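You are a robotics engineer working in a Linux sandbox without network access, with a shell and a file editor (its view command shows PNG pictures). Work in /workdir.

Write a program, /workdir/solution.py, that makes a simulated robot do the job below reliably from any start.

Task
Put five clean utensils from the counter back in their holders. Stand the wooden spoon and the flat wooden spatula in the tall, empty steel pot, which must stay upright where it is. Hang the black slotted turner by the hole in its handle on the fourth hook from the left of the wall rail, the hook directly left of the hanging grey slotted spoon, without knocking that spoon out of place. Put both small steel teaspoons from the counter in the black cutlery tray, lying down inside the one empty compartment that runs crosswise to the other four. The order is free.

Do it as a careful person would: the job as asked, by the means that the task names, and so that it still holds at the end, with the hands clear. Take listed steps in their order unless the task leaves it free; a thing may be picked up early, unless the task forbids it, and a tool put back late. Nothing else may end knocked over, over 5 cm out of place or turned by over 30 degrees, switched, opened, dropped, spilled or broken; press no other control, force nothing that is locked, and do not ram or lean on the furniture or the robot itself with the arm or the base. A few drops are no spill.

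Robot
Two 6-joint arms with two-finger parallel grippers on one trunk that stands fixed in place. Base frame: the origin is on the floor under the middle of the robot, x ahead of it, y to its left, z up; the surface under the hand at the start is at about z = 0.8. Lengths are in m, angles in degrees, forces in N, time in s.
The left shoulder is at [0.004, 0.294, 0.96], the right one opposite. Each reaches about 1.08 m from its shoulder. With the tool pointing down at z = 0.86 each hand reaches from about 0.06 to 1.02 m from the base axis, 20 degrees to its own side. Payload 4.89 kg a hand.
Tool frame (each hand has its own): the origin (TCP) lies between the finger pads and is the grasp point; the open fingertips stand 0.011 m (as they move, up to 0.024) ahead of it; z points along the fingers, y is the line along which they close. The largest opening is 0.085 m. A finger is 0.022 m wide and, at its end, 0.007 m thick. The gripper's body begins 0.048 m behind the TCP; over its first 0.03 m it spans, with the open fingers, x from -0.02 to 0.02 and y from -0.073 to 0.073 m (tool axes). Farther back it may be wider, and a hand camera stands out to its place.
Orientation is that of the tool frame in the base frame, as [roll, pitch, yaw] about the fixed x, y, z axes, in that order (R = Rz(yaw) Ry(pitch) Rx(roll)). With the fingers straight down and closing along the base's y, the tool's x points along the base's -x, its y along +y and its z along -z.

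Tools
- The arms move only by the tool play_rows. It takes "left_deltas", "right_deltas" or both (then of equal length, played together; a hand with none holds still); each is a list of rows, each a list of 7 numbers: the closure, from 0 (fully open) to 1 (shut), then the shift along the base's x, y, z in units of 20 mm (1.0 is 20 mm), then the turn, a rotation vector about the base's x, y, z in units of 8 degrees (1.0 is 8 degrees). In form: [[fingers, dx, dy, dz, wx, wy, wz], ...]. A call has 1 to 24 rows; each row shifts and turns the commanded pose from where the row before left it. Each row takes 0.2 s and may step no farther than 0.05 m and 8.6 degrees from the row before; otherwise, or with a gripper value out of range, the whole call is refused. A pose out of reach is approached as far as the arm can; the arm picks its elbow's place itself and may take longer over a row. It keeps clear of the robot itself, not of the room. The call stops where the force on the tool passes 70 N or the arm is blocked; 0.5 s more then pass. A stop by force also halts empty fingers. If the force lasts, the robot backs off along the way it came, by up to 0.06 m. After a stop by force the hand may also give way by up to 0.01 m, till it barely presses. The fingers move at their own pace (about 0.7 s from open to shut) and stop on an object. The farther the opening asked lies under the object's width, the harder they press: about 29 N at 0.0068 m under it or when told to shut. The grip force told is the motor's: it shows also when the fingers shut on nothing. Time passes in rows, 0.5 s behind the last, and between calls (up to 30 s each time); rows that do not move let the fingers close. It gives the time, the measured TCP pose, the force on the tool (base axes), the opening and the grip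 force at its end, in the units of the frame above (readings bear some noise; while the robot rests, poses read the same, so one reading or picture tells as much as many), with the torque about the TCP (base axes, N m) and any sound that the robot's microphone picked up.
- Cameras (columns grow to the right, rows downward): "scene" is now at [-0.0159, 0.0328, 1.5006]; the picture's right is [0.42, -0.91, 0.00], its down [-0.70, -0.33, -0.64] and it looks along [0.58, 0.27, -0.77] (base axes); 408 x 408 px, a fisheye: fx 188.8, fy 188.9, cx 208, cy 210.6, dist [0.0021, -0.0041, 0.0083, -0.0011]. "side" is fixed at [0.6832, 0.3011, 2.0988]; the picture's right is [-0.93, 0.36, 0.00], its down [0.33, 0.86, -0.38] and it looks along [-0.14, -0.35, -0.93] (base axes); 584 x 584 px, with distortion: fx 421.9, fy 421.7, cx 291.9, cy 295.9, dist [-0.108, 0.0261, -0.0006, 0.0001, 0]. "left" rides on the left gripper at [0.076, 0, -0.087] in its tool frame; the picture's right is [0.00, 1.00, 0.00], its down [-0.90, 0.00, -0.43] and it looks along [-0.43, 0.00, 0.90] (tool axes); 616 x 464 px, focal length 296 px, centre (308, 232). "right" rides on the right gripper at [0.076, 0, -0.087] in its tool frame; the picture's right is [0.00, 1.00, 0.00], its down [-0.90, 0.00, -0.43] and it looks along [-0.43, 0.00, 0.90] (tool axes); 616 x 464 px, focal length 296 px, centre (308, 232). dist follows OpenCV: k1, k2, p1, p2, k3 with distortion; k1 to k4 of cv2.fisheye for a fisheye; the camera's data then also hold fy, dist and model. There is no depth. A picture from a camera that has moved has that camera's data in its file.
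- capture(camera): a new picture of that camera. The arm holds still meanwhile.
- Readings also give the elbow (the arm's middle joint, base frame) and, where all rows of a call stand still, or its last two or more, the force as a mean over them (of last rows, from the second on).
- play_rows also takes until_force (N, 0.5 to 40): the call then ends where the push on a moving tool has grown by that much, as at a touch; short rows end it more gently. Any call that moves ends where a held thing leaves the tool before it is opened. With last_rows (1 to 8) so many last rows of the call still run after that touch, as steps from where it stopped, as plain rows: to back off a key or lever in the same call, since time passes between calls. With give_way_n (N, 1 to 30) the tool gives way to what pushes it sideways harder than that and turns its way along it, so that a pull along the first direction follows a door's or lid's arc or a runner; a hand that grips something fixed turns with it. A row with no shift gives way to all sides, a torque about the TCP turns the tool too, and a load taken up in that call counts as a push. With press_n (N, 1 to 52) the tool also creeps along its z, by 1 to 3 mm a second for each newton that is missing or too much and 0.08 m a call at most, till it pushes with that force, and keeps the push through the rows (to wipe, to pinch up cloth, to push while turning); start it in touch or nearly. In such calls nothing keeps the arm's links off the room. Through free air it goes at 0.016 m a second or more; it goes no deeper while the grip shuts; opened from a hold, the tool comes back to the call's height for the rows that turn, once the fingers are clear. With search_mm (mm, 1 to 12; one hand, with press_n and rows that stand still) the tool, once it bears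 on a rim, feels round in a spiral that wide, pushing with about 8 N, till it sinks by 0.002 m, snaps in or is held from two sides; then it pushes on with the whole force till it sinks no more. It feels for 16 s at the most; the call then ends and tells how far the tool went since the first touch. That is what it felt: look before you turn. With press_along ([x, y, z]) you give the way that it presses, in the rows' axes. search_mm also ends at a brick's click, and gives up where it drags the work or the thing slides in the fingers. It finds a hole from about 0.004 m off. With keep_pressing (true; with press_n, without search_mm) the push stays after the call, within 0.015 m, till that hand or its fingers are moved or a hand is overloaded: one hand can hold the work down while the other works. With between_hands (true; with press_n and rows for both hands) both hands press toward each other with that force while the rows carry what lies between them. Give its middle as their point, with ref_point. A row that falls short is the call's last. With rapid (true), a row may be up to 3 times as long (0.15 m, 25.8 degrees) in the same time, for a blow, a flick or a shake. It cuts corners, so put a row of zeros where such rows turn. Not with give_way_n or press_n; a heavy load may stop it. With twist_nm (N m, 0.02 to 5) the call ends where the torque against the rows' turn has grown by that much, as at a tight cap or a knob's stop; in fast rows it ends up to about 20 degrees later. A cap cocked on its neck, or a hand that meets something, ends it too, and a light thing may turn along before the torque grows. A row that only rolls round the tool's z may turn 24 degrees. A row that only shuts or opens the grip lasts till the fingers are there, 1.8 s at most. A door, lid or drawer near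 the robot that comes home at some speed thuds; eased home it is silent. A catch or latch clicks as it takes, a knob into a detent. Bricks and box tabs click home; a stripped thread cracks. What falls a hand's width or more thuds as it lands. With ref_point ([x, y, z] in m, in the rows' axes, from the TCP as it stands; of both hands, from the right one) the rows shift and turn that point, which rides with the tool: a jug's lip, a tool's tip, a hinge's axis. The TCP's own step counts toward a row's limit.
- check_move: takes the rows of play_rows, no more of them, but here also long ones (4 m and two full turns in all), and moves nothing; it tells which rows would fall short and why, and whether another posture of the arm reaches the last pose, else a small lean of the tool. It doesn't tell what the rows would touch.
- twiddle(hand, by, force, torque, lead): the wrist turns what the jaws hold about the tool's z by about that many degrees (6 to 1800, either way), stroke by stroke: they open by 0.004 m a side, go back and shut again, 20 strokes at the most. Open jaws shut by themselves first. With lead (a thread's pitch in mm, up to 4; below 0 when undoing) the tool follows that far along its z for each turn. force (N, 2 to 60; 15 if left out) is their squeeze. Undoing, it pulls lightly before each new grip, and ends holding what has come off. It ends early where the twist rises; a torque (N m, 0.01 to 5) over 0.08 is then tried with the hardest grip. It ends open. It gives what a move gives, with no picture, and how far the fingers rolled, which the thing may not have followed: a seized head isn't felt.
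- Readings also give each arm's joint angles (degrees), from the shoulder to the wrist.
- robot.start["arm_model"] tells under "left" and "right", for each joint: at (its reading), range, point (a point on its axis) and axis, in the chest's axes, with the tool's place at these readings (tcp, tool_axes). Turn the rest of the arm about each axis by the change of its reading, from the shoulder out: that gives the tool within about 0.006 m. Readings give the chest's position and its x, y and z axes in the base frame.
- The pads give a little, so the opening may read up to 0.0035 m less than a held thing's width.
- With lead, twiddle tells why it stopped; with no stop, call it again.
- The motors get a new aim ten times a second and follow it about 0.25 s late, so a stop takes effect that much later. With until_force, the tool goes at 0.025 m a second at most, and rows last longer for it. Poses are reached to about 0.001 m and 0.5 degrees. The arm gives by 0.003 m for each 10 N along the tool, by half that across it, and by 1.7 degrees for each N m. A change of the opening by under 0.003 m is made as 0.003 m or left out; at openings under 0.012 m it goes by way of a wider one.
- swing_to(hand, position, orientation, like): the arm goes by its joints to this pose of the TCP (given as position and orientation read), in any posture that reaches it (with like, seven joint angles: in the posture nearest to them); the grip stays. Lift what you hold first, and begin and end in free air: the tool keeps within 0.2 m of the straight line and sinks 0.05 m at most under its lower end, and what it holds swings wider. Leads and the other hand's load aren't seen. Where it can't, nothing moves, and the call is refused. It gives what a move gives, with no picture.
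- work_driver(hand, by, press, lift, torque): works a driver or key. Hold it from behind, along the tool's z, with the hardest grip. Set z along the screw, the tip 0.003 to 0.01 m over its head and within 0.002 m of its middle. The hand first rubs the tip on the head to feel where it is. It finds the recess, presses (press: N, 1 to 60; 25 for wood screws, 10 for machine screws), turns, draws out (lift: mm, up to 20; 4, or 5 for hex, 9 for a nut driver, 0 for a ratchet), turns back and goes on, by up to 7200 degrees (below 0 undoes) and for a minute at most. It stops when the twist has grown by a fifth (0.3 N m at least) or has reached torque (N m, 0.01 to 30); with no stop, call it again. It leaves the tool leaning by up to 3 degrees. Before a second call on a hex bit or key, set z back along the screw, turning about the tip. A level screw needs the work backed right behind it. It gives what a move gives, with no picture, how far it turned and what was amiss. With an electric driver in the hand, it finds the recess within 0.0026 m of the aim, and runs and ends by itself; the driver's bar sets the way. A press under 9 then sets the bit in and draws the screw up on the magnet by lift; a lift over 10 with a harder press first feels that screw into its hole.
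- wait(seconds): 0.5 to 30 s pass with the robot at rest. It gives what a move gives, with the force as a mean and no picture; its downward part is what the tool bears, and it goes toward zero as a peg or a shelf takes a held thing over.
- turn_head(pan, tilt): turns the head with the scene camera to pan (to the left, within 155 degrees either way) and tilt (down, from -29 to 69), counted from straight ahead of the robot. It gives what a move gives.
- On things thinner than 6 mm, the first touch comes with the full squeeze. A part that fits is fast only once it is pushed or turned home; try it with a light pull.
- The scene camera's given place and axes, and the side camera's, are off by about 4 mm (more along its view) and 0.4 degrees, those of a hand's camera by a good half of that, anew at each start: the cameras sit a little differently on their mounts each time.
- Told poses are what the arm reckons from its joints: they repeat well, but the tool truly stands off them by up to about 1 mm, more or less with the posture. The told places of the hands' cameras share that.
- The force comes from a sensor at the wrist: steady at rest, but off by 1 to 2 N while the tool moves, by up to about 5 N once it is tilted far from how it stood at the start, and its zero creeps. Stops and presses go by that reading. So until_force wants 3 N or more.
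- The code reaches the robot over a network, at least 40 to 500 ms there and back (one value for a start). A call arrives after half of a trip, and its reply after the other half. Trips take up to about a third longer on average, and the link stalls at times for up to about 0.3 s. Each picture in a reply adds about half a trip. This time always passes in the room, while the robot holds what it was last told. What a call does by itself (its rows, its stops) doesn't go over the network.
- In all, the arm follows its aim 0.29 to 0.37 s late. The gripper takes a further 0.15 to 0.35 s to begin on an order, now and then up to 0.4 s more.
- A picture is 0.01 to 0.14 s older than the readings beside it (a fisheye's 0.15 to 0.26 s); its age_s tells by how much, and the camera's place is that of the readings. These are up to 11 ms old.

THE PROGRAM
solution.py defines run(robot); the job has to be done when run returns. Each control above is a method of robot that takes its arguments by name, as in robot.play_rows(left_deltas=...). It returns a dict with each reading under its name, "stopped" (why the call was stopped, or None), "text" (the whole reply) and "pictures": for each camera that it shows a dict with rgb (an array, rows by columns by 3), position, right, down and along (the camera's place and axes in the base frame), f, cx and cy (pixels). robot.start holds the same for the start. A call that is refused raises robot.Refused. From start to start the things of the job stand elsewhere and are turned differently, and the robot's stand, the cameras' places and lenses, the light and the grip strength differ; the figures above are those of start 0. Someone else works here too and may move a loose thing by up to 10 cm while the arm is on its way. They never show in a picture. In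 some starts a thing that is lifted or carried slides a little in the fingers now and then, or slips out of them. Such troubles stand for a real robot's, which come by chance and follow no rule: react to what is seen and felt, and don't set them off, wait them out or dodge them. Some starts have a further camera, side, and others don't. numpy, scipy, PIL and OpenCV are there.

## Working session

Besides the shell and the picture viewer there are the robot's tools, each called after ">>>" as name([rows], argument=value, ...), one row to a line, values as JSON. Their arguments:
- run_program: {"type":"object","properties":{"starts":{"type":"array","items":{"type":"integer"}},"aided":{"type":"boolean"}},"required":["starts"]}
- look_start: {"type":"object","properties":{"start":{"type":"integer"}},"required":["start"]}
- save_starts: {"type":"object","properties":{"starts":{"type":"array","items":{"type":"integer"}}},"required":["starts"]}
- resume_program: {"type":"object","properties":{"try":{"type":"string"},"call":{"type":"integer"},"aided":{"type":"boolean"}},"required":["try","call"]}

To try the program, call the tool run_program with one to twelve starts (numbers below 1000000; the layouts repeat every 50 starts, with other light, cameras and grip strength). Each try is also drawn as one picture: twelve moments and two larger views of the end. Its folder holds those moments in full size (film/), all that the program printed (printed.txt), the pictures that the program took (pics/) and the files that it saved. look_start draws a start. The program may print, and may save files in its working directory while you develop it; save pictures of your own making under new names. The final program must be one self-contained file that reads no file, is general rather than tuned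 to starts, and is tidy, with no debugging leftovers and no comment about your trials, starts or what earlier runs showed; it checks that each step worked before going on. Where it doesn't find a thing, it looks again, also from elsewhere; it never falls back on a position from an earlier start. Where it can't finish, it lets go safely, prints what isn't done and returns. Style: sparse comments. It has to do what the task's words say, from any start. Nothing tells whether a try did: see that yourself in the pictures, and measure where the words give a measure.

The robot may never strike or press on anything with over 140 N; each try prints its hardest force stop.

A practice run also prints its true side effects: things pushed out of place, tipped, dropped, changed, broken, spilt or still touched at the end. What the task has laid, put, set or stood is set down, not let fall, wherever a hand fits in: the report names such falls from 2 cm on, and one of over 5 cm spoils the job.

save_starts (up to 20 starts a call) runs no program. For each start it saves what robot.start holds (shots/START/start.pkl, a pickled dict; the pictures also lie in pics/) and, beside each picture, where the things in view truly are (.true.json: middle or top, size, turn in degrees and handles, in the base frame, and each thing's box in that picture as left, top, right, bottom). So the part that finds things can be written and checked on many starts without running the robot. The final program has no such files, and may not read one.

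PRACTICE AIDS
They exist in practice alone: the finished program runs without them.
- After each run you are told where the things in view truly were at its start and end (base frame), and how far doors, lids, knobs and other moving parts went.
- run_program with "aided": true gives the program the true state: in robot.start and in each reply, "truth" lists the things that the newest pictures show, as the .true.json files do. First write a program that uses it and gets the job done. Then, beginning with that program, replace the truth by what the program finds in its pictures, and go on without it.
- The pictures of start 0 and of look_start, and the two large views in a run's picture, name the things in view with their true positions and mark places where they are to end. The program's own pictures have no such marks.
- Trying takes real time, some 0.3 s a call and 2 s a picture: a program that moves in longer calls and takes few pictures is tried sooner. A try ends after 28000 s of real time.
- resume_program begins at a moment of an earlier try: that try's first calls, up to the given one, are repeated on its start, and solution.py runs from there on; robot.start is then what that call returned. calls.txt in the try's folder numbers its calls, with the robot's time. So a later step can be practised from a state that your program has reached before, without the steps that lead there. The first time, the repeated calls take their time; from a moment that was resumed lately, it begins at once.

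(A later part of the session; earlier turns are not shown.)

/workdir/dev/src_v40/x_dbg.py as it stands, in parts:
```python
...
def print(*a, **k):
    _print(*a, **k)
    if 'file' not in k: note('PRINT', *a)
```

```bash
cd /workdir && sed -n 680,1117p solution.py
```

```text
class Job:
    def __init__(self, robot):
        readings = dict(robot.start)
        self.troubles = Setback, robot.Refused
        self.arms = self.left, self.right = Arm(robot, readings, 'left'), Arm(robot, readings, 'right')
        self.surveys, self.carried, self.stale = 0, 0, True
        self.fixtures, self.lying, self.doubts, self.misses = {}, [], [], Counter()
        self.hook = self.first_views = self.filled_end = self.lean = None

    def nearer_arm(self, p):
        return self.left if p[1] > 0 else self.right

    def clear_hands(self):
        """Parks both arms. What is still held is laid back where it came from."""
        for arm in sorted(self.arms, key=lambda arm: (arm.load is not None, -arm.sign * arm.pose[0][1])):
            if arm.load:
                self.set_down(arm, [arm.load.place, *self.free_places(arm.load)])
            arm.park()

    # Finding things

    def find_hook(self):
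        """Finds the hook left of the hanging spoon. The pale wall also shows how each camera sits to its fingers."""
        views = []
        for arm, y in ((self.right, -0.1), (self.left, 0.2)):
            arm.travel(np.array([0.58, y + 0.03 * np.sin(2 * self.surveys), 1.36]), tool(180, -80))
            view, (p, R) = arm.look(masked=False), arm.pose
            fingers = finger_shape(R)
            seen = fit([view], fingers, p, R.T, [0.007] * 3)
            if view.score(fingers, seen) > 0.3:
                view.origin += p - seen[:3]
                arm.camera_offset += R.T @ (p - seen[:3])
            view.mask_fingers(arm.width)
            views.append(view)
        coarse, fine = (TURNER.outline(dipped(180, 90), X, HOLE, -44, DARK, step) for step in (0.006, 0.001))
        hole = fit(views, coarse, (0.91, -0.14, 1.4), [2 * X, Y, 2 * Z], [0.05, 0.22, 0.05])
        hole = fit(views, fine, hole, [X, Y, Z])
        if min(view.score(fine, hole) for view in views) > 0.5:
            self.hook = hole[:3] + (-0.0177, HOOK_SPACING, 0.0204)

    def survey(self, kinds):
        """Looks over the counter, each time from other places."""
        if self.hook is None:
            self.find_hook()
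        shift = bearing(140 * self.surveys) * 0.04 * (self.surveys > 0)
        views = []
        for arm in self.arms:
            self.arms[arm is self.left].park()
            spots = [spot for spot in SURVEY + WIDER_SURVEY * (self.surveys > 1) if self.nearer_arm(spot) is arm]
            views += [arm.look_down(shift + (*spot, TRAVEL + 0.087)) for spot in spots]
        self.clear_hands()
        self.surveys += 1
        self.first_views = self.first_views or deepcopy(views)
        for shape in (TRAY, POT, BOWL, DISH, SCALES):
            for _, place in find(views, shape, 0.004, 0.45)[:1]:
                self.fixtures[shape] = place
        falls = [arm.lost for arm in self.arms if arm.lost and arm.lost[0] in kinds]
        found = [(9, kind, place) for kind, near in falls for place in self.propped(views, kind, near)]
        earlier = deepcopy(self.first_views)
        for view, (shape, place) in product(views + earlier, self.fixtures.items()):
            view.hide(shape.at(place))
        if TEASPOON in kinds and self.surveys > 1:
            found += [(1 + novelty / 2, TEASPOON, place) for novelty, place in find_dim(views, earlier)]
        for kind in kinds:
            found += [(support, kind, place) for support, place in find(views, kind.lying, kind.cell, kind.least.afar)]
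        self.lying = []
        for support, kind, place in sorted(found, key=lambda entry: -entry[0] / (1 + self.doubted(entry[2]))):
            missing = sum(other is kind for other, _ in self.lying) < 1 + (kind is TEASPOON)
            others = (other.lying.at(there) for other, there in self.lying)
            if missing and support > 1 and not overlaps(kind.lying.at(place), others):
                self.lying.append((kind, place))
        self.stale = False

    def propped(self, views, utensil, near):
        """Places where a utensil that fell near a point leans on something, other than inside the compartment."""
        middle, heading = self.compartment()
        outlines = []
        for novelty, place in find_new(views, self.first_views, utensil.close, utensil.cell, near):
            outline = utensil.close.at(place)
            if novelty > 0.26 and not overlaps(outline, outlines):
                outlines.append(outline)
                stowed = (abs((outline - middle) @ spin(Z * heading)) < (0.137, 0.036, 0.04)).all()
                if not stowed and place[2] + utensil.close.reach * abs(turn_of(place)[2, 0]) > COUNTER + 0.022:
                    yield place

    def doubted(self, place):
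        return sum(np.linalg.norm(place[:2] - doubt[:2]) < 0.02 for doubt in self.doubts)

    def fixture(self, shape, view=None):
        """A holder's place, measured anew if a view is given."""
        if shape not in self.fixtures:
            raise Setback('the holder was not found')
        if view:
            place = view.settle(shape, self.fixtures[shape], 0.012)
            if view.score(shape, place, whole=False) < 0.25:
                raise Setback('the holder is not where it was')
            self.fixtures[shape] = place
        return self.fixtures[shape]

    # Taking up and putting back

    def obstacles(self):
        things = [*self.fixtures.items(), *((kind.lying, there) for kind, there in self.lying)]
        return np.vstack([np.empty((0, 3)), *(shape.at(there) for shape, there in things)])

    def plan(self, utensil, place, arms):
        obstacles = self.obstacles()
        obstacles = obstacles[np.linalg.norm(obstacles[:, :2] - place[:2], axis=1) < 0.25]
        grasps = [Grasp(arm, utensil, place, choice) for choice in utensil.choices() for arm in arms]
        grasps = [grasp for grasp in grasps if grasp.possible()]
        grasps.sort(key=lambda grasp: 2 * arms.index(grasp.arm) + 6 * self.misses[utensil, grasp.choice]
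                    - grasp.merit(obstacles))
        for grasp in grasps[:30]:
            if grasp.arm.gets_to(*grasp.touch):
                return grasp
        raise Setback(f'the {utensil.name} is out of reach')

    def confirm(self, utensil, place, view, whole):
        """The utensil's place in a closer view. Where only a part shows, its place lengthwise is left as it was."""
        shape, least = utensil.close, utensil.least.above if whole else utensil.least.between_fingers
        if whole:
            seen = view.settle(shape, place, 0.012)
        else:
            seen = fit([view], shape, place, [bearing(place[3] + 90), turning(shape.reach)], [0.005] * 2)
        if view.score(shape, seen, whole=whole) < least:
            self.doubts.append(place)
            raise Setback(f'the {utensil.name} is not where it was')
        return seen

    def miss(self, grasp, reason):
        self.misses[grasp.utensil, grasp.choice] += 1
        return Setback(f'{reason} at the {grasp.utensil.name}')

    def take(self, kinds, arms=None):
        """Picks up a utensil of one of the kinds, looking at it twice on the way down."""
        listed = [i for i, (kind, _) in enumerate(self.lying) if kind in kinds]
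        if not listed:
            raise Setback(f'no {" or ".join(kind.name for kind in kinds)} is in sight')
        utensil, place = self.lying.pop(listed[0])
        grasp = self.plan(utensil, place, arms or sorted(self.arms, key=lambda arm: arm is not self.nearer_arm(place)))
        arm = grasp.arm
        eye = place[:3] + bearing(grasp.heading) * (0 if grasp.drags else utensil.lying.reach - 0.035) + Z * 0.28
        place = self.confirm(utensil, place, arm.look_down(eye, grasp.heading), whole=True)
        grasp = self.plan(utensil, place, [arm])
        p, R = grasp.touch
        arm.move(p + Z * 0.15, R)
        arm.grip(grasp.opening)
        if arm.feel(p + Z * 0.06, R, pace=0.11):
            raise self.miss(grasp, 'something is in the way')
        if grasp.drags:
            self.drag(grasp)
            raise self.miss(grasp, 'room had to be made first')
        grasp = Grasp(arm, utensil, self.confirm(utensil, place, arm.look(), whole=False), grasp.choice)
        p, R = grasp.touch
        if not arm.feel(p + Z * 0.008, R, pace=0.11):
            arm.feel(p - Z * 0.005, R)
        if arm.pose[0][2] > p[2] + 0.003:
            raise self.miss(grasp, 'a finger came down on something')
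        arm.shift(Z * SLACK)
        arm.grip(0)
        if not EMPTY < arm.width < grasp.width + 0.008:
            arm.grip(grasp.opening)
            raise self.miss(grasp, 'the grip failed')
        arm.load = grasp
        self.carried += 1
        arm.rise(p[2] + 0.135)
        return arm

    def room(self, utensil, place):
        """How far a lying utensil would be from other things and from the counter's front edge."""
        outline = utensil.lying.at(place)
        return cdist(outline[:, :2], self.obstacles()[:, :2]).min(initial=outline[:, 0].min() - FRONT)

    def drag(self, grasp):
        """Presses on a hemmed-in utensil and draws it to where the fingers have room."""
        arm, utensil, (p, R) = grasp.arm, grasp.utensil, grasp.touch

        def room_along(way):
            return sum(self.room(utensil, grasp.place + np.r_[step, 0, 0]) + 4 * grasp.room(self.obstacles() - step)
                       for step in np.linspace(0, way, 6))

        if not arm.feel(p + Z * 0.022, R, pace=0.11):
            arm.feel(p - Z * 0.003, R)
        if arm.pose[0][2] > p[2] + grasp.held[2] + 0.01:
            raise self.miss(grasp, 'a finger came down on something')
        way = max((0.05 * bearing(grasp.heading + turn) for turn in range(0, 360, 15)), key=room_along)
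        arm.play(arm.line(arm.aim, (arm.aim[0] + way, R), 0.08), press_n=7, press_along=[0, 0, -1])
        arm.shift(Z * 0.02)

    def free_places(self, grasp):
        """The clearest places on the counter for a held utensil."""
        spots = product((0.34, 0.39, 0.44), (0.1, 0.15, 0.2, 0.25))
        places = [np.array([x, y, COUNTER, grasp.place[3], 0]) for x, y in spots]
        return sorted(places, key=lambda place: -self.room(grasp.utensil, place))[:3]

    def set_down(self, arm, places):
        for place in places:
            p, R = arm.load.hand_for(np.zeros(3), place[:3], turn_of(place))
            arm.travel(p + Z * 0.15, R, pace=0.6)
            arm.feel(p - Z * 0.005, R, pace=0.08)
            if arm.pose[0][2] < p[2] + 0.02 or place is places[-1]:
                arm.release(0.014)
                self.carried -= 1
                return

    # The turner

    def sight_hook(self):
        """Pins down the hook's tip with the right camera from the front and the left one from the side."""
        if self.hook is None:
            raise Setback('the hanging spoon was not found')
        self.right.travel(self.hook + (-0.14, 0, -0.015), tool(180, -58))
        front = self.right.look()
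        self.right.move((0.55, -0.15, 1.2), tool(180, -25))
        self.left.travel(*camera_at(self.hook + (-0.115, 0.195, -0.04), self.hook + (-0.003, 0, -0.005)))
        side, tip = self.left.look(), self.hook
        for view, moves in ((front, [Y]), (side, [X, Z]), (front, [Y])):
            shape = hook_shape(unit(tip - view.origin))
            pose = fit([view], shape, tip, moves, [0.008] * len(moves))
            if view.score(shape, pose) < 0.05:
                raise Setback('the hook is not clear to see')
            tip = pose[:3]
        return tip

    def watch_handle(self, span):
        """Where the held turner's hole is, by the left camera, or None if the handle is not near where it should be."""
        grasp, view, spans = self.right.load, self.left.look(), (span, span, span / 2)
        seen = grasp.sight(view, HOLE + X * 0.03, spans, 0.55, last=-80, looks=DARK, step=0.001)
        return grasp.pose(HOLE)[0] if seen else None

    def hang(self):
        """Threads the turner's hole over the hook's tip and lets go once the hook is felt to bear it."""
        tip = self.sight_hook()
        arm = self.take([TURNER], [self.right])
        grasp = arm.load

        def hand(hole, angle, heading=0):
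            return grasp.hand_for(HOLE, hole, dipped(180 + heading * np.clip((angle - 45) / 20, 0, 1), 92.5 - angle))

        def entry(angle):
            return tip + 0.007 * dipped(180, -angle)[:, 0]

        def approach():
            for angle, heading in product(range(76, 62, -2), (0, 6, 12)):
                if arm.reaches(*hand(entry(angle) + Z * 0.004, angle, heading)):
                    return angle, heading
            raise Setback('the hook is out of reach with this grip')

        def poise(nudge, angle, heading):
            for offset in ((-0.022, 0, 0.004), (0, 0, 0.004), 0, 0, 0, 0):
                if arm.feel(*hand(entry(angle) + nudge + offset, angle, heading), force=8, pace=0.11):
                    return False
                hole = self.watch_handle(0.012)
                if hole is None or np.linalg.norm(hole - entry(angle) - nudge) < 0.001:
                    break
            return hole is not None

        def thread(nudge, angle, heading):
            way = [(entry(angle) + nudge, angle)]
            for x, z, limit in THREAD:
                hole, turn = tip + nudge + (x / 1000, 0, z / 1000), min(limit, angle)
                turn = next((t for t in range(turn, turn + 12) if arm.reaches(*hand(hole, t, heading))), turn)
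                jammed = arm.feel(*hand(hole, turn, heading), force=12, pace=0.1 if len(way) == 1 else 0.3)
                seen = self.watch_handle(0.008)
                if jammed or len(way) < 3 and (seen is None or seen[2] > hole[2] + 0.003):
                    break
                way.append((hole, turn))
            else:
                if arm.feel(arm.pose[0] - Z * 0.009, arm.pose[1], force=3, pace=0.02):
                    return True
            for hole, turn in way[::-1]:
                arm.feel(*hand(hole, turn, heading), force=20, pace=0.3)
            return False

        angle, heading = approach()
        below = hand(tip + (-0.12, 0, -0.08), angle, heading)
        arm.move(*hand(tip + (-0.045, 0, 0), angle, heading), via=[below], pace=0.7)
        for x, y in NUDGES:
            if self.watch_handle(0.025) is None:
                break
            nudge = np.array([x, y, 0]) / 1000
            angle, heading = approach()
            if poise(nudge, angle, heading) and thread(nudge, angle, heading):
                arm.release(0.016)
                return
            self.watch_handle(0.012)
            for offset in ((0, 0, 0.005), (-0.04, 0, 0.005)):
                arm.feel(*hand(entry(angle) + offset, angle, heading), force=20, pace=0.11)
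        raise Setback('the turner did not go on the hook')

    def count_hung(self):
        if self.hook is None:
            return 0
        self.right.travel(np.array([0.6, self.hook[1], 1.36]), tool(180, -80))
        view, shape = self.right.look(), TURNER.outline(dipped(180, 90), X, HOLE, -44, DARK, 0.001)
        pose = fit([view], shape, self.hook + HUNG, [Y, Z, turning(0.1)], [0.012] * 3, X)
        return int(view.score(shape, pose, X) > 0.5)

    # The teaspoons

    def compartment(self, view=None):
        """The crosswise compartment's middle, and the heading along it towards the robot."""
        tray = self.fixture(TRAY, view)
        return tray[:3] + spin(Z * tray[3]) @ COMPARTMENT, 180 + wrap(2 * tray[3]) / 2

    def lay(self):
        middle, heading = self.compartment()
        arm = self.take([TEASPOON])
        grasp = arm.load
        flip, dip = grasp.choice.flip, max(grasp.choice.tilt[0] - 30, 0)
        end = flip if self.filled_end is None else 180 - self.filled_end

        def hand():
            place = middle + 0.038 * bearing(heading + end) + Z * 0.06 * np.sin(np.radians(dip))
            return grasp.hand_for(np.zeros(3), place, dipped(heading + flip + 5, -dip if flip else dip))

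        p, R = hand()
        along, here = bearing(heading), arm.pose[0]
        over = np.r_[p[:2], here[2]]
        arm.move(over, R, via=[(over + along * ((here - over) @ along), R)], pace=0.7)
        middle, heading = self.compartment(arm.look())
        p, R = hand()
        arm.move(p + Z * 0.065, R, pace=0.5)
        arm.feel(p - Z * 0.004, R, pace=0.07)
        if arm.pose[0][2] > p[2] + 0.016:
            raise Setback('the teaspoon does not go into the compartment')
        arm.shift(Z * 0.002)
        arm.release(0.008)
        arm.rise(0.9)

    def count_laid(self):
        """Counts by the length over which the compartment's plain floor is covered."""
        middle, heading = self.compartment()
        view = self.right.look_down(middle + 0.08 * bearing(heading) + Z * 0.28, heading)
        along, across = np.meshgrid(np.arange(-0.122, 0.123, 0.002), np.arange(-0.02, 0.021, 0.001))
        grid = np.dstack([along, across, np.full_like(along, 0.004)])
        edges = view.sample(edge_field(view.images['grey'], 1.0, 0.1), view.project(middle + grid @ spin(Z * -heading)))
        covered = along[0, np.linalg.norm(edges, axis=2).max(0) > 0.5]
        count = int(np.digitize(0.002 * len(covered), (0.08, 0.17)))
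        self.filled_end = 180 * (covered.mean() < 0) if count else None
        return count

    # The wooden utensils

    def stand(self):
        """Leans the utensil, head down, the way it would slide to by itself; the second goes beside the first."""
        pot = self.fixture(POT)[:3] + Z * 0.004
        spatula_first = self.lean is None and any(kind is SPATULA for kind, _ in self.lying)
        arm = self.take([SPATULA] if spatula_first else [SPATULA, SPOON], self.arms)
        grasp, watcher = arm.load, self.arms[arm is self.left]
        if grasp.held[0] > 0:
            self.set_down(arm, self.free_places(grasp))
            return
        if self.lean is None:
            ways = [(azimuth(pot - arm.shoulder) + arm.sign * 8, 53, inset) for inset in (0.042, 0.034)]
        else:
            ways = [(self.lean + turn * arm.sign, 55, inset) for inset in (0.044, 0.034) for turn in (20, -20)]

        def hand(way, inset, height):
            return grasp.hand_for(FOOT, pot - inset * bearing(way[0]) + Z * height, dipped(180 + way[0], way[1]))

        arm.move(*hand(ways[0], 0.02, 0.2), pace=0.7)
        posts = [camera_at(pot + 0.26 * bearing(ways[0][0] - aside * arm.sign) + Z * 0.4, pot + Z * 0.17)
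                 for aside in (80, 95, 110, 65, 50)]
        watcher.travel(*max(posts, key=lambda post: watcher.reaches(*post)))
        for way in ways:
            view = watcher.look()
            pot = self.fixture(POT, view)[:3] + Z * 0.004
            if not grasp.sight(view, grasp.held, (0, 0.006, 0.06), 0.25, last=75):
                raise Setback(f'the {grasp.utensil.name} has shifted in the fingers')
            arm.move(*hand(way, 0.02, 0.15), pace=0.5)
            if not arm.feel(*hand(way, way[2], 0.03), force=3, pace=0.11):
                arm.feel(*hand(way, way[2], -0.012), force=3)
            if grasp.pose(FOOT)[0][2] < pot[2] + 0.02:
                arm.release(0.006)
                arm.grip(0.04)
                self.lean = way[0] if self.lean is None else self.lean
                return
            arm.move(*hand(way, 0.02, 0.2), pace=0.3)
        raise Setback(f'the {grasp.utensil.name} does not go down into the pot')

    def count_stood(self):
        pot = self.fixture(POT)[:3]
        lean = azimuth(pot - self.right.shoulder) if self.lean is None else self.lean
        view = self.nearer_arm(pot).look_down(pot + 0.07 * bearing(lean) - X * 0.04 + Z * 0.46)
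        R = dipped(180 + lean, 50)
        rim = pot + 0.052 * bearing(lean) + Z * 0.12
        shape = SPOON.outline(R, unit(rim - view.origin), np.zeros(3), -10)
        for count in range(2):
            pose = fit([view], shape, rim, [R[:, 0], R[:, 1], turning(0.1)], [0.02, 0.045, 0.08])
            if view.score(shape, pose) < 0.35:
                return count
            view.hide(shape.at(pose), shape.channel)
        return 2

    # All of it

    def attempt(self, step):
        """Clears the hands and runs a step. Returns what it gives, or None after a setback."""
        try:
            self.clear_hands()
            return step()
        except self.troubles as trouble:
            print(f'Setback: {trouble}')
            self.stale = True
            return None

    def refresh(self, kinds):
        """Surveys the counter if things may have moved. Returns whether it did."""
        stale = self.stale
        if stale:
            self.attempt(lambda: self.survey(kinds))
        return stale

    def chore(self, kinds, wanted, do, count):
        """Repeats a step till the holder shows as many things as wanted. Returns whether it does."""
        done = self.carried = 0
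        for _ in range(wanted + 12):
            self.refresh(kinds)
            self.attempt(do)
            refreshed = self.refresh(kinds)
            propped = sum(place[2] != COUNTER for _, place in self.lying)
            done, before = min(self.attempt(count) or 0, self.carried - propped), done
            if done >= wanted:
                return True
            self.stale |= done <= before and not refreshed
        return False


def run(robot):
    job = Job(robot)
    chores = [('the turner on its hook', [TURNER, TEASPOON, SPATULA, SPOON], 1, job.hang, job.count_hung),
              ('both teaspoons in the tray', [TEASPOON, SPATULA, SPOON], 2, job.lay, job.count_laid),
              ('the wooden spoon and spatula in the pot', [SPATULA, SPOON], 2, job.stand, job.count_stood)]
    for name, *chore in chores:
        print(f'{"Done" if job.chore(*chore) else "Not done"}: {name}')
    job.attempt(job.clear_hands)
```

>>> run_program(starts=[330,331,332,333,334,335,336,337,338,344])

```text
start 330: the program ran to its end; ended at 437 s after 192 calls; force stops 0; side effects: none; picture: runs/040_start330/film.png
truly, at the start (base frame, m): wooden spoon middle [0.32, 0.12, 0.808], turned -90.0 degrees; oil pot top [0.587, 0.277, 0.804], turned -164.0 degrees; wooden spatula middle [0.24, 0.12, 0.806], turned -90.0 degrees; turner middle [0.54, -0.01, 0.81], turned -180.0 degrees; fourth utensil rail hook top [0.887, -0.057, 1.405], turned -90.0 degrees; teaspoon middle [0.509, 0.114, 0.807], turned 179.0 degrees; cutlery tray top [0.39, -0.092, 0.804], turned 0.0 degrees; teaspoon middle [0.62, -0.208, 0.807], turned -125.0 degrees; slotted spoon middle [0.888, -0.15, 1.247], turned 173.0 degrees
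truly, at the end (base frame, m): wooden spoon middle [0.625, 0.283, 0.931], turned -168.0 degrees; oil pot top [0.587, 0.277, 0.804], turned -164.0 degrees; wooden spatula middle [0.636, 0.269, 0.914], turned 174.0 degrees; turner middle [0.889, -0.057, 1.246], turned 8.0 degrees; fourth utensil rail hook top [0.887, -0.057, 1.405], turned -90.0 degrees; teaspoon middle [0.375, -0.089, 0.811], turned -175.0 degrees; cutlery tray top [0.39, -0.092, 0.804], turned 0.0 degrees; teaspoon middle [0.43, -0.095, 0.811], turned -169.0 degrees; slotted spoon middle [0.888, -0.15, 1.247], turned 173.0 degrees; right burner knob middle [0.511, 0.557, 0.858], turned to -0.0 degrees (shut 0.0, open 170.0); middle burner knob middle [0.517, 0.72, 0.858], turned to -0.0 degrees (shut 0.0, open 170.0); pan support middle [0.632, 0.511, 0.912], turned -94.0 degrees; fried thigh middle [0.615, 0.739, 0.938], turned -90.0 degrees; fried drumstick middle [0.565, 0.788, 0.936], turned -90.0 degrees; sponge middle [0.488, -0.445, 0.816]; mesh colander middle [0.609, 0.798, 0.945], turned -90.0 degrees
truly, parts that move: right burner knob turns from 0 (shut) to 170 (open) degrees: -0 at the start, -0 to -0 on the way, -0 at the end; middle burner knob turns from 0 (shut) to 170 (open) degrees: -0 at the start, -0 to -0 on the way, -0 at the end; socket switch turns from -7 (shut) to 7 (open) degrees: -7 at the start, -7 to -7 on the way, -7 at the end; second socket switch turns from -7 (shut) to 7 (open) degrees: 7 at the start, 7 to 7 on the way, 7 at the end; kitchen scale tare button slides from 0 (shut) to 2 (open) mm: -0 at the start, -0 to -0 on the way, -0 at the end; top right unit drawer slides from 0 (shut) to 595 (open) mm: 0 at the start, 0 to 0 on the way, 0 at the end
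Done: the turner on its hook
Setback: the teaspoon slipped out
Done: both teaspoons in the tray
Done: the wooden spoon and spatula in the pot

start 331: the program ran to its end; ended at 389 s after 182 calls; force stops 0; side effects: none; picture: runs/040_start331/film.png
truly, at the start (base frame, m): wooden spoon middle [0.37, 0.12, 0.808], turned -90.0 degrees; oil pot top [0.649, 0.189, 0.804], turned 23.0 degrees; wooden spatula middle [0.287, 0.143, 0.806], turned -84.0 degrees; turner middle [0.59, -0.01, 0.81], turned -180.0 degrees; fourth utensil rail hook top [0.937, -0.057, 1.405], turned -90.0 degrees; teaspoon middle [0.55, 0.08, 0.807], turned -180.0 degrees; cutlery tray top [0.44, -0.092, 0.804], turned 0.0 degrees; teaspoon middle [0.628, -0.218, 0.807], turned 80.0 degrees; slotted spoon middle [0.938, -0.15, 1.247], turned 173.0 degrees
truly, at the end (base frame, m): wooden spoon middle [0.688, 0.193, 0.932], turned -174.0 degrees; oil pot top [0.649, 0.189, 0.804], turned 23.0 degrees; wooden spatula middle [0.697, 0.176, 0.914], turned 165.0 degrees; turner middle [0.94, -0.057, 1.246], turned -8.0 degrees; fourth utensil rail hook top [0.937, -0.057, 1.405], turned -90.0 degrees; teaspoon middle [0.403, -0.091, 0.811], turned -175.0 degrees; cutlery tray top [0.44, -0.092, 0.804], turned 0.0 degrees; teaspoon middle [0.478, -0.091, 0.815], turned -179.0 degrees; slotted spoon middle [0.938, -0.15, 1.247], turned 173.0 degrees; right burner knob middle [0.561, 0.557, 0.858], turned to -0.0 degrees (shut 0.0, open 170.0); middle burner knob middle [0.567, 0.72, 0.858], turned to -0.0 degrees (shut 0.0, open 170.0); fried drumstick middle [0.615, 0.788, 0.936], turned -90.0 degrees; pan support middle [0.682, 0.511, 0.912], turned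 -94.0 degrees; sponge middle [0.538, -0.445, 0.816]; fried thigh middle [0.665, 0.739, 0.938], turned -90.0 degrees; mesh colander middle [0.659, 0.798, 0.945], turned -90.0 degrees
truly, parts that move: right burner knob turns from 0 (shut) to 170 (open) degrees: -0 at the start, -0 to -0 on the way, -0 at the end; middle burner knob turns from 0 (shut) to 170 (open) degrees: -0 at the start, -0 to -0 on the way, -0 at the end; top right unit drawer slides from 0 (shut) to 595 (open) mm: 0 at the start, 0 to 0 on the way, 0 at the end; socket switch turns from -7 (shut) to 7 (open) degrees: -7 at the start, -7 to -7 on the way, -7 at the end; second socket switch turns from -7 (shut) to 7 (open) degrees: 7 at the start, 7 to 7 on the way, 7 at the end; kitchen scale tare button slides from 0 (shut) to 2 (open) mm: -0 at the start, -0 to -0 on the way, -0 at the end
Done: the turner on its hook
Done: both teaspoons in the tray
Done: the wooden spoon and spatula in the pot

start 332: the program ran to its end; ended at 451 s after 181 calls; force stops 0; side effects: none; picture: runs/040_start332/film.png
truly, at the start (base frame, m): wooden spoon middle [0.32, 0.17, 0.808], turned -90.0 degrees; oil pot top [0.548, 0.295, 0.804], turned 122.0 degrees; wooden spatula middle [0.24, 0.17, 0.806], turned -90.0 degrees; turner middle [0.54, 0.04, 0.81], turned -180.0 degrees; fourth utensil rail hook top [0.887, -0.007, 1.405], turned -90.0 degrees; teaspoon middle [0.563, 0.133, 0.807], turned 175.0 degrees; cutlery tray top [0.39, -0.042, 0.804], turned 0.0 degrees; teaspoon middle [0.586, -0.176, 0.807], turned 110.0 degrees; slotted spoon middle [0.888, -0.1, 1.247], turned 173.0 degrees; soup spoon middle [0.505, -0.243, 0.813], turned -96.0 degrees; spoon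 middle [0.436, -0.243, 0.813], turned -96.0 degrees; sponge middle [0.488, -0.395, 0.816]; soup spoon middle [0.479, -0.183, 0.813], turned 84.0 degrees; cutlery tray middle [0.39, -0.18, 0.825], turned 0.0 degrees; spoon middle [0.412, -0.183, 0.813], turned 84.0 degrees
truly, at the end (base frame, m): wooden spoon middle [0.588, 0.303, 0.932], turned -167.0 degrees; oil pot top [0.548, 0.295, 0.804], turned 122.0 degrees; wooden spatula middle [0.597, 0.288, 0.914], turned 172.0 degrees; turner middle [0.889, -0.007, 1.246], turned -9.0 degrees; fourth utensil rail hook top [0.887, -0.007, 1.405], turned -90.0 degrees; teaspoon middle [0.354, -0.042, 0.811], turned -175.0 degrees; cutlery tray top [0.39, -0.042, 0.804], turned 0.0 degrees; teaspoon middle [0.43, -0.045, 0.811], turned -171.0 degrees; slotted spoon middle [0.888, -0.1, 1.247], turned 173.0 degrees; right burner knob middle [0.511, 0.607, 0.858], turned to -0.0 degrees (shut 0.0, open 170.0); pan support middle [0.632, 0.561, 0.912], turned -94.0 degrees; fried thigh middle [0.615, 0.789, 0.938], turned -90.0 degrees; sponge middle [0.488, -0.395, 0.816]; mesh colander middle [0.609, 0.848, 0.945], turned -90.0 degrees; fried drumstick middle [0.631, 0.847, 0.938], turned -90.0 degrees; fried thigh middle [0.594, 0.905, 0.943], turned -90.0 degrees
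truly, parts that move: right burner knob turns from 0 (shut) to 170 (open) degrees: -0 at the start, -0 to -0 on the way, -0 at the end; middle burner knob turns from 0 (shut) to 170 (open) degrees: -0 at the start, -0 to -0 on the way, -0 at the end; kitchen scale tare button slides from 0 (shut) to 2 (open) mm: -0 at the start, -0 to -0 on the way, -0 at the end; second socket switch turns from -7 (shut) to 7 (open) degrees: 7 at the start, 7 to 7 on the way, 7 at the end; socket switch turns from -7 (shut) to 7 (open) degrees: -7 at the start, -7 to -7 on the way, -7 at the end; top right unit drawer slides from 0 (shut) to 595 (open) mm: 0 at the start, 0 to 0 on the way, 0 at the end
Done: the turner on its hook
Done: both teaspoons in the tray
Done: the wooden spoon and spatula in the pot

start 333: the program ran to its end; ended at 400 s after 184 calls; force stops 0; side effects: none; picture: runs/040_start333/film.png
truly, at the start (base frame, m): wooden spoon middle [0.32, 0.07, 0.808], turned -90.0 degrees; oil pot top [0.589, 0.162, 0.804], turned 73.0 degrees; wooden spatula middle [0.24, 0.07, 0.806], turned -90.0 degrees; turner middle [0.54, -0.06, 0.81], turned 180.0 degrees; fourth utensil rail hook top [0.887, -0.107, 1.405], turned -90.0 degrees; teaspoon middle [0.445, 0.204, 0.807], turned 96.0 degrees; cutlery tray top [0.39, -0.142, 0.804], turned 0.0 degrees; teaspoon middle [0.58, -0.251, 0.807], turned 95.0 degrees; slotted spoon middle [0.888, -0.2, 1.247], turned 173.0 degrees
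truly, at the end (base frame, m): wooden spoon middle [0.626, 0.164, 0.93], turned -178.0 degrees; oil pot top [0.588, 0.163, 0.804], turned 74.0 degrees; wooden spatula middle [0.635, 0.146, 0.914], turned 162.0 degrees; turner middle [0.89, -0.107, 1.246], turned -16.0 degrees; fourth utensil rail hook top [0.887, -0.107, 1.405], turned -90.0 degrees; teaspoon middle [0.427, -0.145, 0.812], turned -173.0 degrees; cutlery tray top [0.39, -0.142, 0.804], turned 0.0 degrees; teaspoon middle [0.351, -0.142, 0.811], turned -175.0 degrees; slotted spoon middle [0.888, -0.2, 1.247], turned 173.0 degrees; right burner knob middle [0.511, 0.507, 0.858], turned to -0.0 degrees (shut 0.0, open 170.0); fried drumstick middle [0.565, 0.738, 0.936], turned -90.0 degrees; middle burner knob middle [0.517, 0.67, 0.858], turned to -0.0 degrees (shut 0.0, open 170.0); fried thigh middle [0.616, 0.689, 0.938], turned -90.0 degrees; mesh colander middle [0.609, 0.748, 0.945], turned -90.0 degrees; sponge middle [0.488, -0.495, 0.816]; pan support middle [0.632, 0.461, 0.912], turned -94.0 degrees
truly, parts that move: right burner knob turns from 0 (shut) to 170 (open) degrees: -0 at the start, -0 to -0 on the way, -0 at the end; middle burner knob turns from 0 (shut) to 170 (open) degrees: -0 at the start, -0 to -0 on the way, -0 at the end; socket switch turns from -7 (shut) to 7 (open) degrees: -7 at the start, -7 to -7 on the way, -7 at the end; second socket switch turns from -7 (shut) to 7 (open) degrees: 7 at the start, 7 to 7 on the way, 7 at the end; top right unit drawer slides from 0 (shut) to 595 (open) mm: 0 at the start, 0 to 0 on the way, 0 at the end; kitchen scale tare button slides from 0 (shut) to 2 (open) mm: -0 at the start, -0 to -0 on the way, -0 at the end
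Done: the turner on its hook
Done: both teaspoons in the tray
Done: the wooden spoon and spatula in the pot

start 334: the program ran to its end; ended at 672 s after 257 calls; force stops 0; side effects: none; picture: runs/040_start334/film.png
truly, at the start (base frame, m): wooden spoon middle [0.37, 0.07, 0.808], turned -90.0 degrees; oil pot top [0.588, 0.213, 0.804], turned -164.0 degrees; wooden spatula middle [0.295, 0.167, 0.806], turned -87.0 degrees; turner middle [0.59, -0.06, 0.81], turned 180.0 degrees; fourth utensil rail hook top [0.937, -0.107, 1.405], turned -90.0 degrees; teaspoon middle [0.531, 0.038, 0.807], turned 166.0 degrees; cutlery tray top [0.44, -0.142, 0.804], turned 0.0 degrees; teaspoon middle [0.671, -0.283, 0.807], turned -104.0 degrees; slotted spoon middle [0.938, -0.2, 1.247], turned 173.0 degrees
truly, at the end (base frame, m): wooden spoon middle [0.626, 0.218, 0.928], turned -174.0 degrees; oil pot top [0.588, 0.213, 0.804], turned -164.0 degrees; wooden spatula middle [0.638, 0.202, 0.916], turned 166.0 degrees; turner middle [0.939, -0.107, 1.246], turned -2.0 degrees; fourth utensil rail hook top [0.937, -0.107, 1.405], turned -90.0 degrees; teaspoon middle [0.478, -0.14, 0.811], turned 176.0 degrees; cutlery tray top [0.44, -0.142, 0.804], turned 0.0 degrees; teaspoon middle [0.4, -0.127, 0.811], turned -168.0 degrees; slotted spoon middle [0.938, -0.2, 1.247], turned 173.0 degrees; right burner knob middle [0.561, 0.507, 0.858], turned to -0.0 degrees (shut 0.0, open 170.0); middle burner knob middle [0.567, 0.67, 0.858], turned to -0.0 degrees (shut 0.0, open 170.0); fried drumstick middle [0.615, 0.738, 0.936], turned -90.0 degrees; fried thigh middle [0.666, 0.689, 0.938], turned -90.0 degrees; sponge middle [0.538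, -0.495, 0.816]; mesh colander middle [0.659, 0.748, 0.945], turned -90.0 degrees; pan support middle [0.682, 0.461, 0.912], turned -94.0 degrees
truly, parts that move: right burner knob turns from 0 (shut) to 170 (open) degrees: -0 at the start, -0 to -0 on the way, -0 at the end; middle burner knob turns from 0 (shut) to 170 (open) degrees: -0 at the start, -0 to -0 on the way, -0 at the end; top right unit drawer slides from 0 (shut) to 595 (open) mm: 0 at the start, 0 to 0 on the way, 0 at the end; socket switch turns from -7 (shut) to 7 (open) degrees: -7 at the start, -7 to -7 on the way, -7 at the end; second socket switch turns from -7 (shut) to 7 (open) degrees: 7 at the start, 7 to 7 on the way, 7 at the end; kitchen scale tare button slides from 0 (shut) to 2 (open) mm: -0 at the start, -0 to -0 on the way, -0 at the end
Setback: the turner slipped out
Done: the turner on its hook
Setback: the teaspoon slipped out
Done: both teaspoons in the tray
Done: the wooden spoon and spatula in the pot

start 335: the program ran to its end; ended at 504 s after 216 calls; force stops 0; side effects: none; picture: runs/040_start335/film.png
truly, at the start (base frame, m): wooden spoon middle [0.32, 0.07, 0.808], turned -90.0 degrees; oil pot top [0.507, 0.149, 0.804], turned -45.0 degrees; wooden spatula middle [0.24, 0.07, 0.806], turned -90.0 degrees; turner middle [0.54, -0.06, 0.81], turned -180.0 degrees; fourth utensil rail hook top [0.887, -0.107, 1.405], turned -90.0 degrees; teaspoon middle [0.482, 0.014, 0.807], turned 176.0 degrees; cutlery tray top [0.39, -0.142, 0.804], turned 0.0 degrees; teaspoon middle [0.619, -0.31, 0.807], turned 60.0 degrees; slotted spoon middle [0.888, -0.2, 1.247], turned 173.0 degrees
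truly, at the end (base frame, m): wooden spoon middle [0.543, 0.145, 0.932], turned 176.0 degrees; oil pot top [0.505, 0.15, 0.804], turned -46.0 degrees; wooden spatula middle [0.55, 0.128, 0.914], turned 156.0 degrees; turner middle [0.89, -0.107, 1.246], turned 5.0 degrees; fourth utensil rail hook top [0.887, -0.107, 1.405], turned -90.0 degrees; teaspoon middle [0.35, -0.142, 0.811], turned -175.0 degrees; cutlery tray top [0.39, -0.142, 0.804], turned 0.0 degrees; teaspoon middle [0.434, -0.146, 0.811], turned -172.0 degrees; slotted spoon middle [0.888, -0.2, 1.247], turned 173.0 degrees; right burner knob middle [0.511, 0.507, 0.858], turned to -0.0 degrees (shut 0.0, open 170.0); fried drumstick middle [0.565, 0.738, 0.936], turned -90.0 degrees; middle burner knob middle [0.517, 0.67, 0.858], turned to -0.0 degrees (shut 0.0, open 170.0); fried thigh middle [0.615, 0.689, 0.938], turned -90.0 degrees; mesh colander middle [0.609, 0.748, 0.945], turned -90.0 degrees; sponge middle [0.488, -0.495, 0.816]; pan support middle [0.632, 0.461, 0.912], turned -94.0 degrees
truly, parts that move: right burner knob turns from 0 (shut) to 170 (open) degrees: -0 at the start, -0 to -0 on the way, -0 at the end; middle burner knob turns from 0 (shut) to 170 (open) degrees: -0 at the start, -0 to -0 on the way, -0 at the end; socket switch turns from -7 (shut) to 7 (open) degrees: -7 at the start, -7 to -7 on the way, -7 at the end; second socket switch turns from -7 (shut) to 7 (open) degrees: 7 at the start, 7 to 7 on the way, 7 at the end; top right unit drawer slides from 0 (shut) to 595 (open) mm: 0 at the start, 0 to 0 on the way, 0 at the end; kitchen scale tare button slides from 0 (shut) to 2 (open) mm: -0 at the start, -0 to -0 on the way, -0 at the end
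Done: the turner on its hook
Setback: the teaspoon slipped out
Done: both teaspoons in the tray
Done: the wooden spoon and spatula in the pot

start 336: the program ran to its end; ended at 416 s after 181 calls; force stops 0; side effects: none; picture: runs/040_start336/film.png
truly, at the start (base frame, m): wooden spoon middle [0.32, 0.12, 0.808], turned -90.0 degrees; oil pot top [0.476, 0.262, 0.804], turned 37.0 degrees; wooden spatula middle [0.237, 0.137, 0.806], turned 97.0 degrees; turner middle [0.54, -0.01, 0.81], turned 180.0 degrees; fourth utensil rail hook top [0.887, -0.057, 1.405], turned -90.0 degrees; teaspoon middle [0.61, 0.091, 0.807], turned -164.0 degrees; cutlery tray top [0.39, -0.092, 0.804], turned 0.0 degrees; teaspoon middle [0.617, -0.151, 0.807], turned -115.0 degrees; slotted spoon middle [0.888, -0.15, 1.247], turned 173.0 degrees
truly, at the end (base frame, m): wooden spoon middle [0.512, 0.266, 0.931], turned -173.0 degrees; oil pot top [0.474, 0.263, 0.804], turned 38.0 degrees; wooden spatula middle [0.522, 0.25, 0.914], turned 167.0 degrees; turner middle [0.888, -0.057, 1.246], turned -5.0 degrees; fourth utensil rail hook top [0.887, -0.057, 1.405], turned -90.0 degrees; teaspoon middle [0.431, -0.095, 0.811], turned -171.0 degrees; cutlery tray top [0.39, -0.092, 0.804], turned 0.0 degrees; teaspoon middle [0.353, -0.093, 0.811], turned -175.0 degrees; slotted spoon middle [0.888, -0.15, 1.247], turned 173.0 degrees; right burner knob middle [0.511, 0.557, 0.858], turned to -0.0 degrees (shut 0.0, open 170.0); middle burner knob middle [0.517, 0.72, 0.858], turned to -0.0 degrees (shut 0.0, open 170.0); pan support middle [0.632, 0.511, 0.912], turned -94.0 degrees; fried thigh middle [0.616, 0.739, 0.938], turned -90.0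 degrees; fried drumstick middle [0.565, 0.788, 0.936], turned -90.0 degrees; sponge middle [0.488, -0.445, 0.816]; mesh colander middle [0.609, 0.798, 0.945], turned -90.0 degrees
truly, parts that move: right burner knob turns from 0 (shut) to 170 (open) degrees: -0 at the start, -0 to -0 on the way, -0 at the end; middle burner knob turns from 0 (shut) to 170 (open) degrees: -0 at the start, -0 to -0 on the way, -0 at the end; socket switch turns from -7 (shut) to 7 (open) degrees: -7 at the start, -7 to -7 on the way, -7 at the end; second socket switch turns from -7 (shut) to 7 (open) degrees: 7 at the start, 7 to 7 on the way, 7 at the end; kitchen scale tare button slides from 0 (shut) to 2 (open) mm: -0 at the start, -0 to -0 on the way, -0 at the end; top right unit drawer slides from 0 (shut) to 595 (open) mm: 0 at the start, 0 to 0 on the way, 0 at the end
Done: the turner on its hook
Done: both teaspoons in the tray
Done: the wooden spoon and spatula in the pot

start 337: the program ran to its end; ended at 453 s after 186 calls; force stops 0; side effects: none; picture: runs/040_start337/film.png
truly, at the start (base frame, m): wooden spoon middle [0.32, 0.12, 0.808], turned -90.0 degrees; oil pot top [0.557, 0.24, 0.804], turned 85.0 degrees; wooden spatula middle [0.24, 0.12, 0.806], turned -90.0 degrees; turner middle [0.54, -0.01, 0.81], turned -180.0 degrees; fourth utensil rail hook top [0.887, -0.057, 1.405], turned -90.0 degrees; teaspoon middle [0.488, 0.091, 0.807], turned 8.0 degrees; cutlery tray top [0.39, -0.092, 0.804], turned 0.0 degrees; teaspoon middle [0.611, -0.219, 0.807], turned 79.0 degrees; slotted spoon middle [0.888, -0.15, 1.247], turned 173.0 degrees
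truly, at the end (base frame, m): wooden spoon middle [0.595, 0.241, 0.932], turned -173.0 degrees; oil pot top [0.557, 0.24, 0.804], turned 85.0 degrees; wooden spatula middle [0.604, 0.228, 0.914], turned 168.0 degrees; turner middle [0.889, -0.057, 1.246], turned -11.0 degrees; fourth utensil rail hook top [0.887, -0.057, 1.405], turned -90.0 degrees; teaspoon middle [0.427, -0.095, 0.811], turned -169.0 degrees; cutlery tray top [0.39, -0.092, 0.804], turned 0.0 degrees; teaspoon middle [0.353, -0.091, 0.811], turned -175.0 degrees; slotted spoon middle [0.888, -0.15, 1.247], turned 173.0 degrees; right burner knob middle [0.511, 0.557, 0.858], turned to -0.0 degrees (shut 0.0, open 170.0); middle burner knob middle [0.517, 0.72, 0.858], turned to -0.0 degrees (shut 0.0, open 170.0); pan support middle [0.632, 0.511, 0.912], turned -94.0 degrees; fried thigh middle [0.615, 0.739, 0.938], turned -90.0 degrees; fried drumstick middle [0.565, 0.788, 0.936], turned -90.0 degrees; sponge middle [0.488, -0.445, 0.816]; mesh colander middle [0.609, 0.798, 0.945], turned -90.0 degrees
truly, parts that move: right burner knob turns from 0 (shut) to 170 (open) degrees: -0 at the start, -0 to -0 on the way, -0 at the end; middle burner knob turns from 0 (shut) to 170 (open) degrees: -0 at the start, -0 to -0 on the way, -0 at the end; socket switch turns from -7 (shut) to 7 (open) degrees: -7 at the start, -7 to -7 on the way, -7 at the end; second socket switch turns from -7 (shut) to 7 (open) degrees: 7 at the start, 7 to 7 on the way, 7 at the end; kitchen scale tare button slides from 0 (shut) to 2 (open) mm: -0 at the start, -0 to -0 on the way, -0 at the end; top right unit drawer slides from 0 (shut) to 595 (open) mm: 0 at the start, 0 to 0 on the way, 0 at the end; second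 right unit drawer slides from 0 (shut) to 595 (open) mm: 0 at the start, 0 to 0 on the way, 0 at the end
Done: the turner on its hook
Done: both teaspoons in the tray
Done: the wooden spoon and spatula in the pot

start 338: the program ran to its end; ended at 428 s after 186 calls; force stops 0; side effects: none; picture: runs/040_start338/film.png
truly, at the start (base frame, m): wooden spoon middle [0.37, 0.07, 0.808], turned -90.0 degrees; oil pot top [0.549, 0.121, 0.804], turned -1.0 degrees; wooden spatula middle [0.29, 0.07, 0.806], turned -90.0 degrees; turner middle [0.59, -0.06, 0.81], turned 180.0 degrees; fourth utensil rail hook top [0.937, -0.107, 1.405], turned -90.0 degrees; teaspoon middle [0.55, 0.03, 0.807], turned 180.0 degrees; cutlery tray top [0.44, -0.142, 0.804], turned 0.0 degrees; teaspoon middle [0.684, -0.28, 0.807], turned 92.0 degrees; slotted spoon middle [0.938, -0.2, 1.247], turned 173.0 degrees; pan support middle [0.682, 0.461, 0.912], turned -94.0 degrees; steel pot for used oil middle [0.549, 0.121, 0.858], turned -1.0 degrees; right burner knob middle [0.561, 0.507, 0.858], turned to -0.0 degrees (shut 0.0, open 170.0)
truly, at the end (base frame, m): wooden spoon middle [0.585, 0.115, 0.931], turned 176.0 degrees; oil pot top [0.547, 0.121, 0.804], turned -1.0 degrees; wooden spatula middle [0.593, 0.1, 0.914], turned 157.0 degrees; turner middle [0.939, -0.107, 1.246], turned -8.0 degrees; fourth utensil rail hook top [0.937, -0.107, 1.405], turned -90.0 degrees; teaspoon middle [0.482, -0.143, 0.811], turned -174.0 degrees; cutlery tray top [0.44, -0.142, 0.804], turned 0.0 degrees; teaspoon middle [0.402, -0.137, 0.811], turned -168.0 degrees; slotted spoon middle [0.938, -0.2, 1.247], turned 173.0 degrees; right burner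 knob middle [0.561, 0.507, 0.858], turned to -0.0 degrees (shut 0.0, open 170.0); middle burner knob middle [0.567, 0.67, 0.858], turned to -0.0 degrees (shut 0.0, open 170.0); fried drumstick middle [0.615, 0.738, 0.936], turned -90.0 degrees; fried thigh middle [0.666, 0.689, 0.938], turned -90.0 degrees; sponge middle [0.538, -0.495, 0.816]; mesh colander middle [0.659, 0.748, 0.945], turned -90.0 degrees; pan support middle [0.682, 0.461, 0.912], turned -94.0 degrees
truly, parts that move: right burner knob turns from 0 (shut) to 170 (open) degrees: -0 at the start, -0 to -0 on the way, -0 at the end; middle burner knob turns from 0 (shut) to 170 (open) degrees: -0 at the start, -0 to -0 on the way, -0 at the end; top right unit drawer slides from 0 (shut) to 595 (open) mm: 0 at the start, 0 to 0 on the way, 0 at the end; socket switch turns from -7 (shut) to 7 (open) degrees: -7 at the start, -7 to -7 on the way, -7 at the end; second socket switch turns from -7 (shut) to 7 (open) degrees: 7 at the start, 7 to 7 on the way, 7 at the end; kitchen scale tare button slides from 0 (shut) to 2 (open) mm: -0 at the start, -0 to -0 on the way, -0 at the end
Done: the turner on its hook
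Done: both teaspoons in the tray
Done: the wooden spoon and spatula in the pot

start 344: the program ran to its end; ended at 561 s after 234 calls; force stops 0; side effects: none; picture: runs/040_start344/film.png
truly, at the start (base frame, m): wooden spoon middle [0.37, 0.12, 0.808], turned -90.0 degrees; oil pot top [0.616, 0.244, 0.804], turned -130.0 degrees; wooden spatula middle [0.29, 0.12, 0.806], turned -90.0 degrees; turner middle [0.59, -0.01, 0.81], turned 180.0 degrees; fourth utensil rail hook top [0.937, -0.057, 1.405], turned -90.0 degrees; teaspoon middle [0.55, 0.08, 0.807], turned 180.0 degrees; cutlery tray top [0.44, -0.092, 0.804], turned 0.0 degrees; teaspoon middle [0.68, -0.18, 0.807], turned -90.0 degrees; slotted spoon middle [0.938, -0.15, 1.247], turned 173.0 degrees
truly, at the end (base frame, m): wooden spoon middle [0.655, 0.249, 0.932], turned -170.0 degrees; oil pot top [0.615, 0.244, 0.804], turned -129.0 degrees; wooden spatula middle [0.664, 0.235, 0.914], turned 171.0 degrees; turner middle [0.94, -0.057, 1.246], turned 1.0 degrees; fourth utensil rail hook top [0.937, -0.057, 1.405], turned -90.0 degrees; teaspoon middle [0.477, -0.088, 0.811], turned -174.0 degrees; cutlery tray top [0.44, -0.092, 0.804], turned 0.0 degrees; teaspoon middle [0.404, -0.081, 0.811], turned -165.0 degrees; slotted spoon middle [0.938, -0.15, 1.247], turned 173.0 degrees; right burner knob middle [0.561, 0.557, 0.858], turned to -0.0 degrees (shut 0.0, open 170.0); middle burner knob middle [0.567, 0.72, 0.858], turned to -0.0 degrees (shut 0.0, open 170.0); fried drumstick middle [0.615, 0.788, 0.936], turned -90.0 degrees; pan support middle [0.682, 0.511, 0.912], turned -94.0 degrees; fried thigh middle [0.666, 0.739, 0.938], turned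 -90.0 degrees; sponge middle [0.538, -0.445, 0.816]; mesh colander middle [0.659, 0.798, 0.945], turned -90.0 degrees
truly, parts that move: right burner knob turns from 0 (shut) to 170 (open) degrees: -0 at the start, -0 to -0 on the way, -0 at the end; middle burner knob turns from 0 (shut) to 170 (open) degrees: -0 at the start, -0 to -0 on the way, -0 at the end; kitchen scale tare button slides from 0 (shut) to 2 (open) mm: -0 at the start, -0 to -0 on the way, -0 at the end; top right unit drawer slides from 0 (shut) to 595 (open) mm: 0 at the start, 0 to 0 on the way, 0 at the end; socket switch turns from -7 (shut) to 7 (open) degrees: -7 at the start, -7 to -7 on the way, -7 at the end; second socket switch turns from -7 (shut) to 7 (open) degrees: 7 at the start, 7 to 7 on the way, 7 at the end
Setback: the turner slipped out
Done: the turner on its hook
Setback: the teaspoon slipped out
Done: both teaspoons in the tray
Done: the wooden spoon and spatula in the pot
```

```bash
cd /workdir && ls runs/040_start331 runs/040_start331/film && python3 -c "
from PIL import Image
print(Image.open('runs/040_start331/film.png').size)
import glob
for f in sorted(glob.glob('runs/040_start331/film/*.png')): print(f, Image.open(f).size)
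"; cmp solution.py dev/solution_v40.py && echo same
```

```text
runs/040_start331:
calls.txt
film
film.png
pics
printed.txt
solution.py

runs/040_start331/film:
00_0s.png
01_20s.png
02_42s.png
03_79s.png
04_99s.png
05_118s.png
06_155s.png
07_187s.png
08_224s.png
09_267s.png
10_333s.png
11_389s.png
(1280, 1000)
runs/040_start331/film/00_0s.png (640, 400)
runs/040_start331/film/01_20s.png (640, 400)
runs/040_start331/film/02_42s.png (640, 400)
runs/040_start331/film/03_79s.png (640, 400)
runs/040_start331/film/04_99s.png (640, 400)
runs/040_start331/film/05_118s.png (640, 400)
runs/040_start331/film/06_155s.png (640, 400)
runs/040_start331/film/07_187s.png (640, 400)
runs/040_start331/film/08_224s.png (640, 400)
runs/040_start331/film/09_267s.png (640, 400)
runs/040_start331/film/10_333s.png (640, 400)
runs/040_start331/film/11_389s.png (640, 400)
same
```

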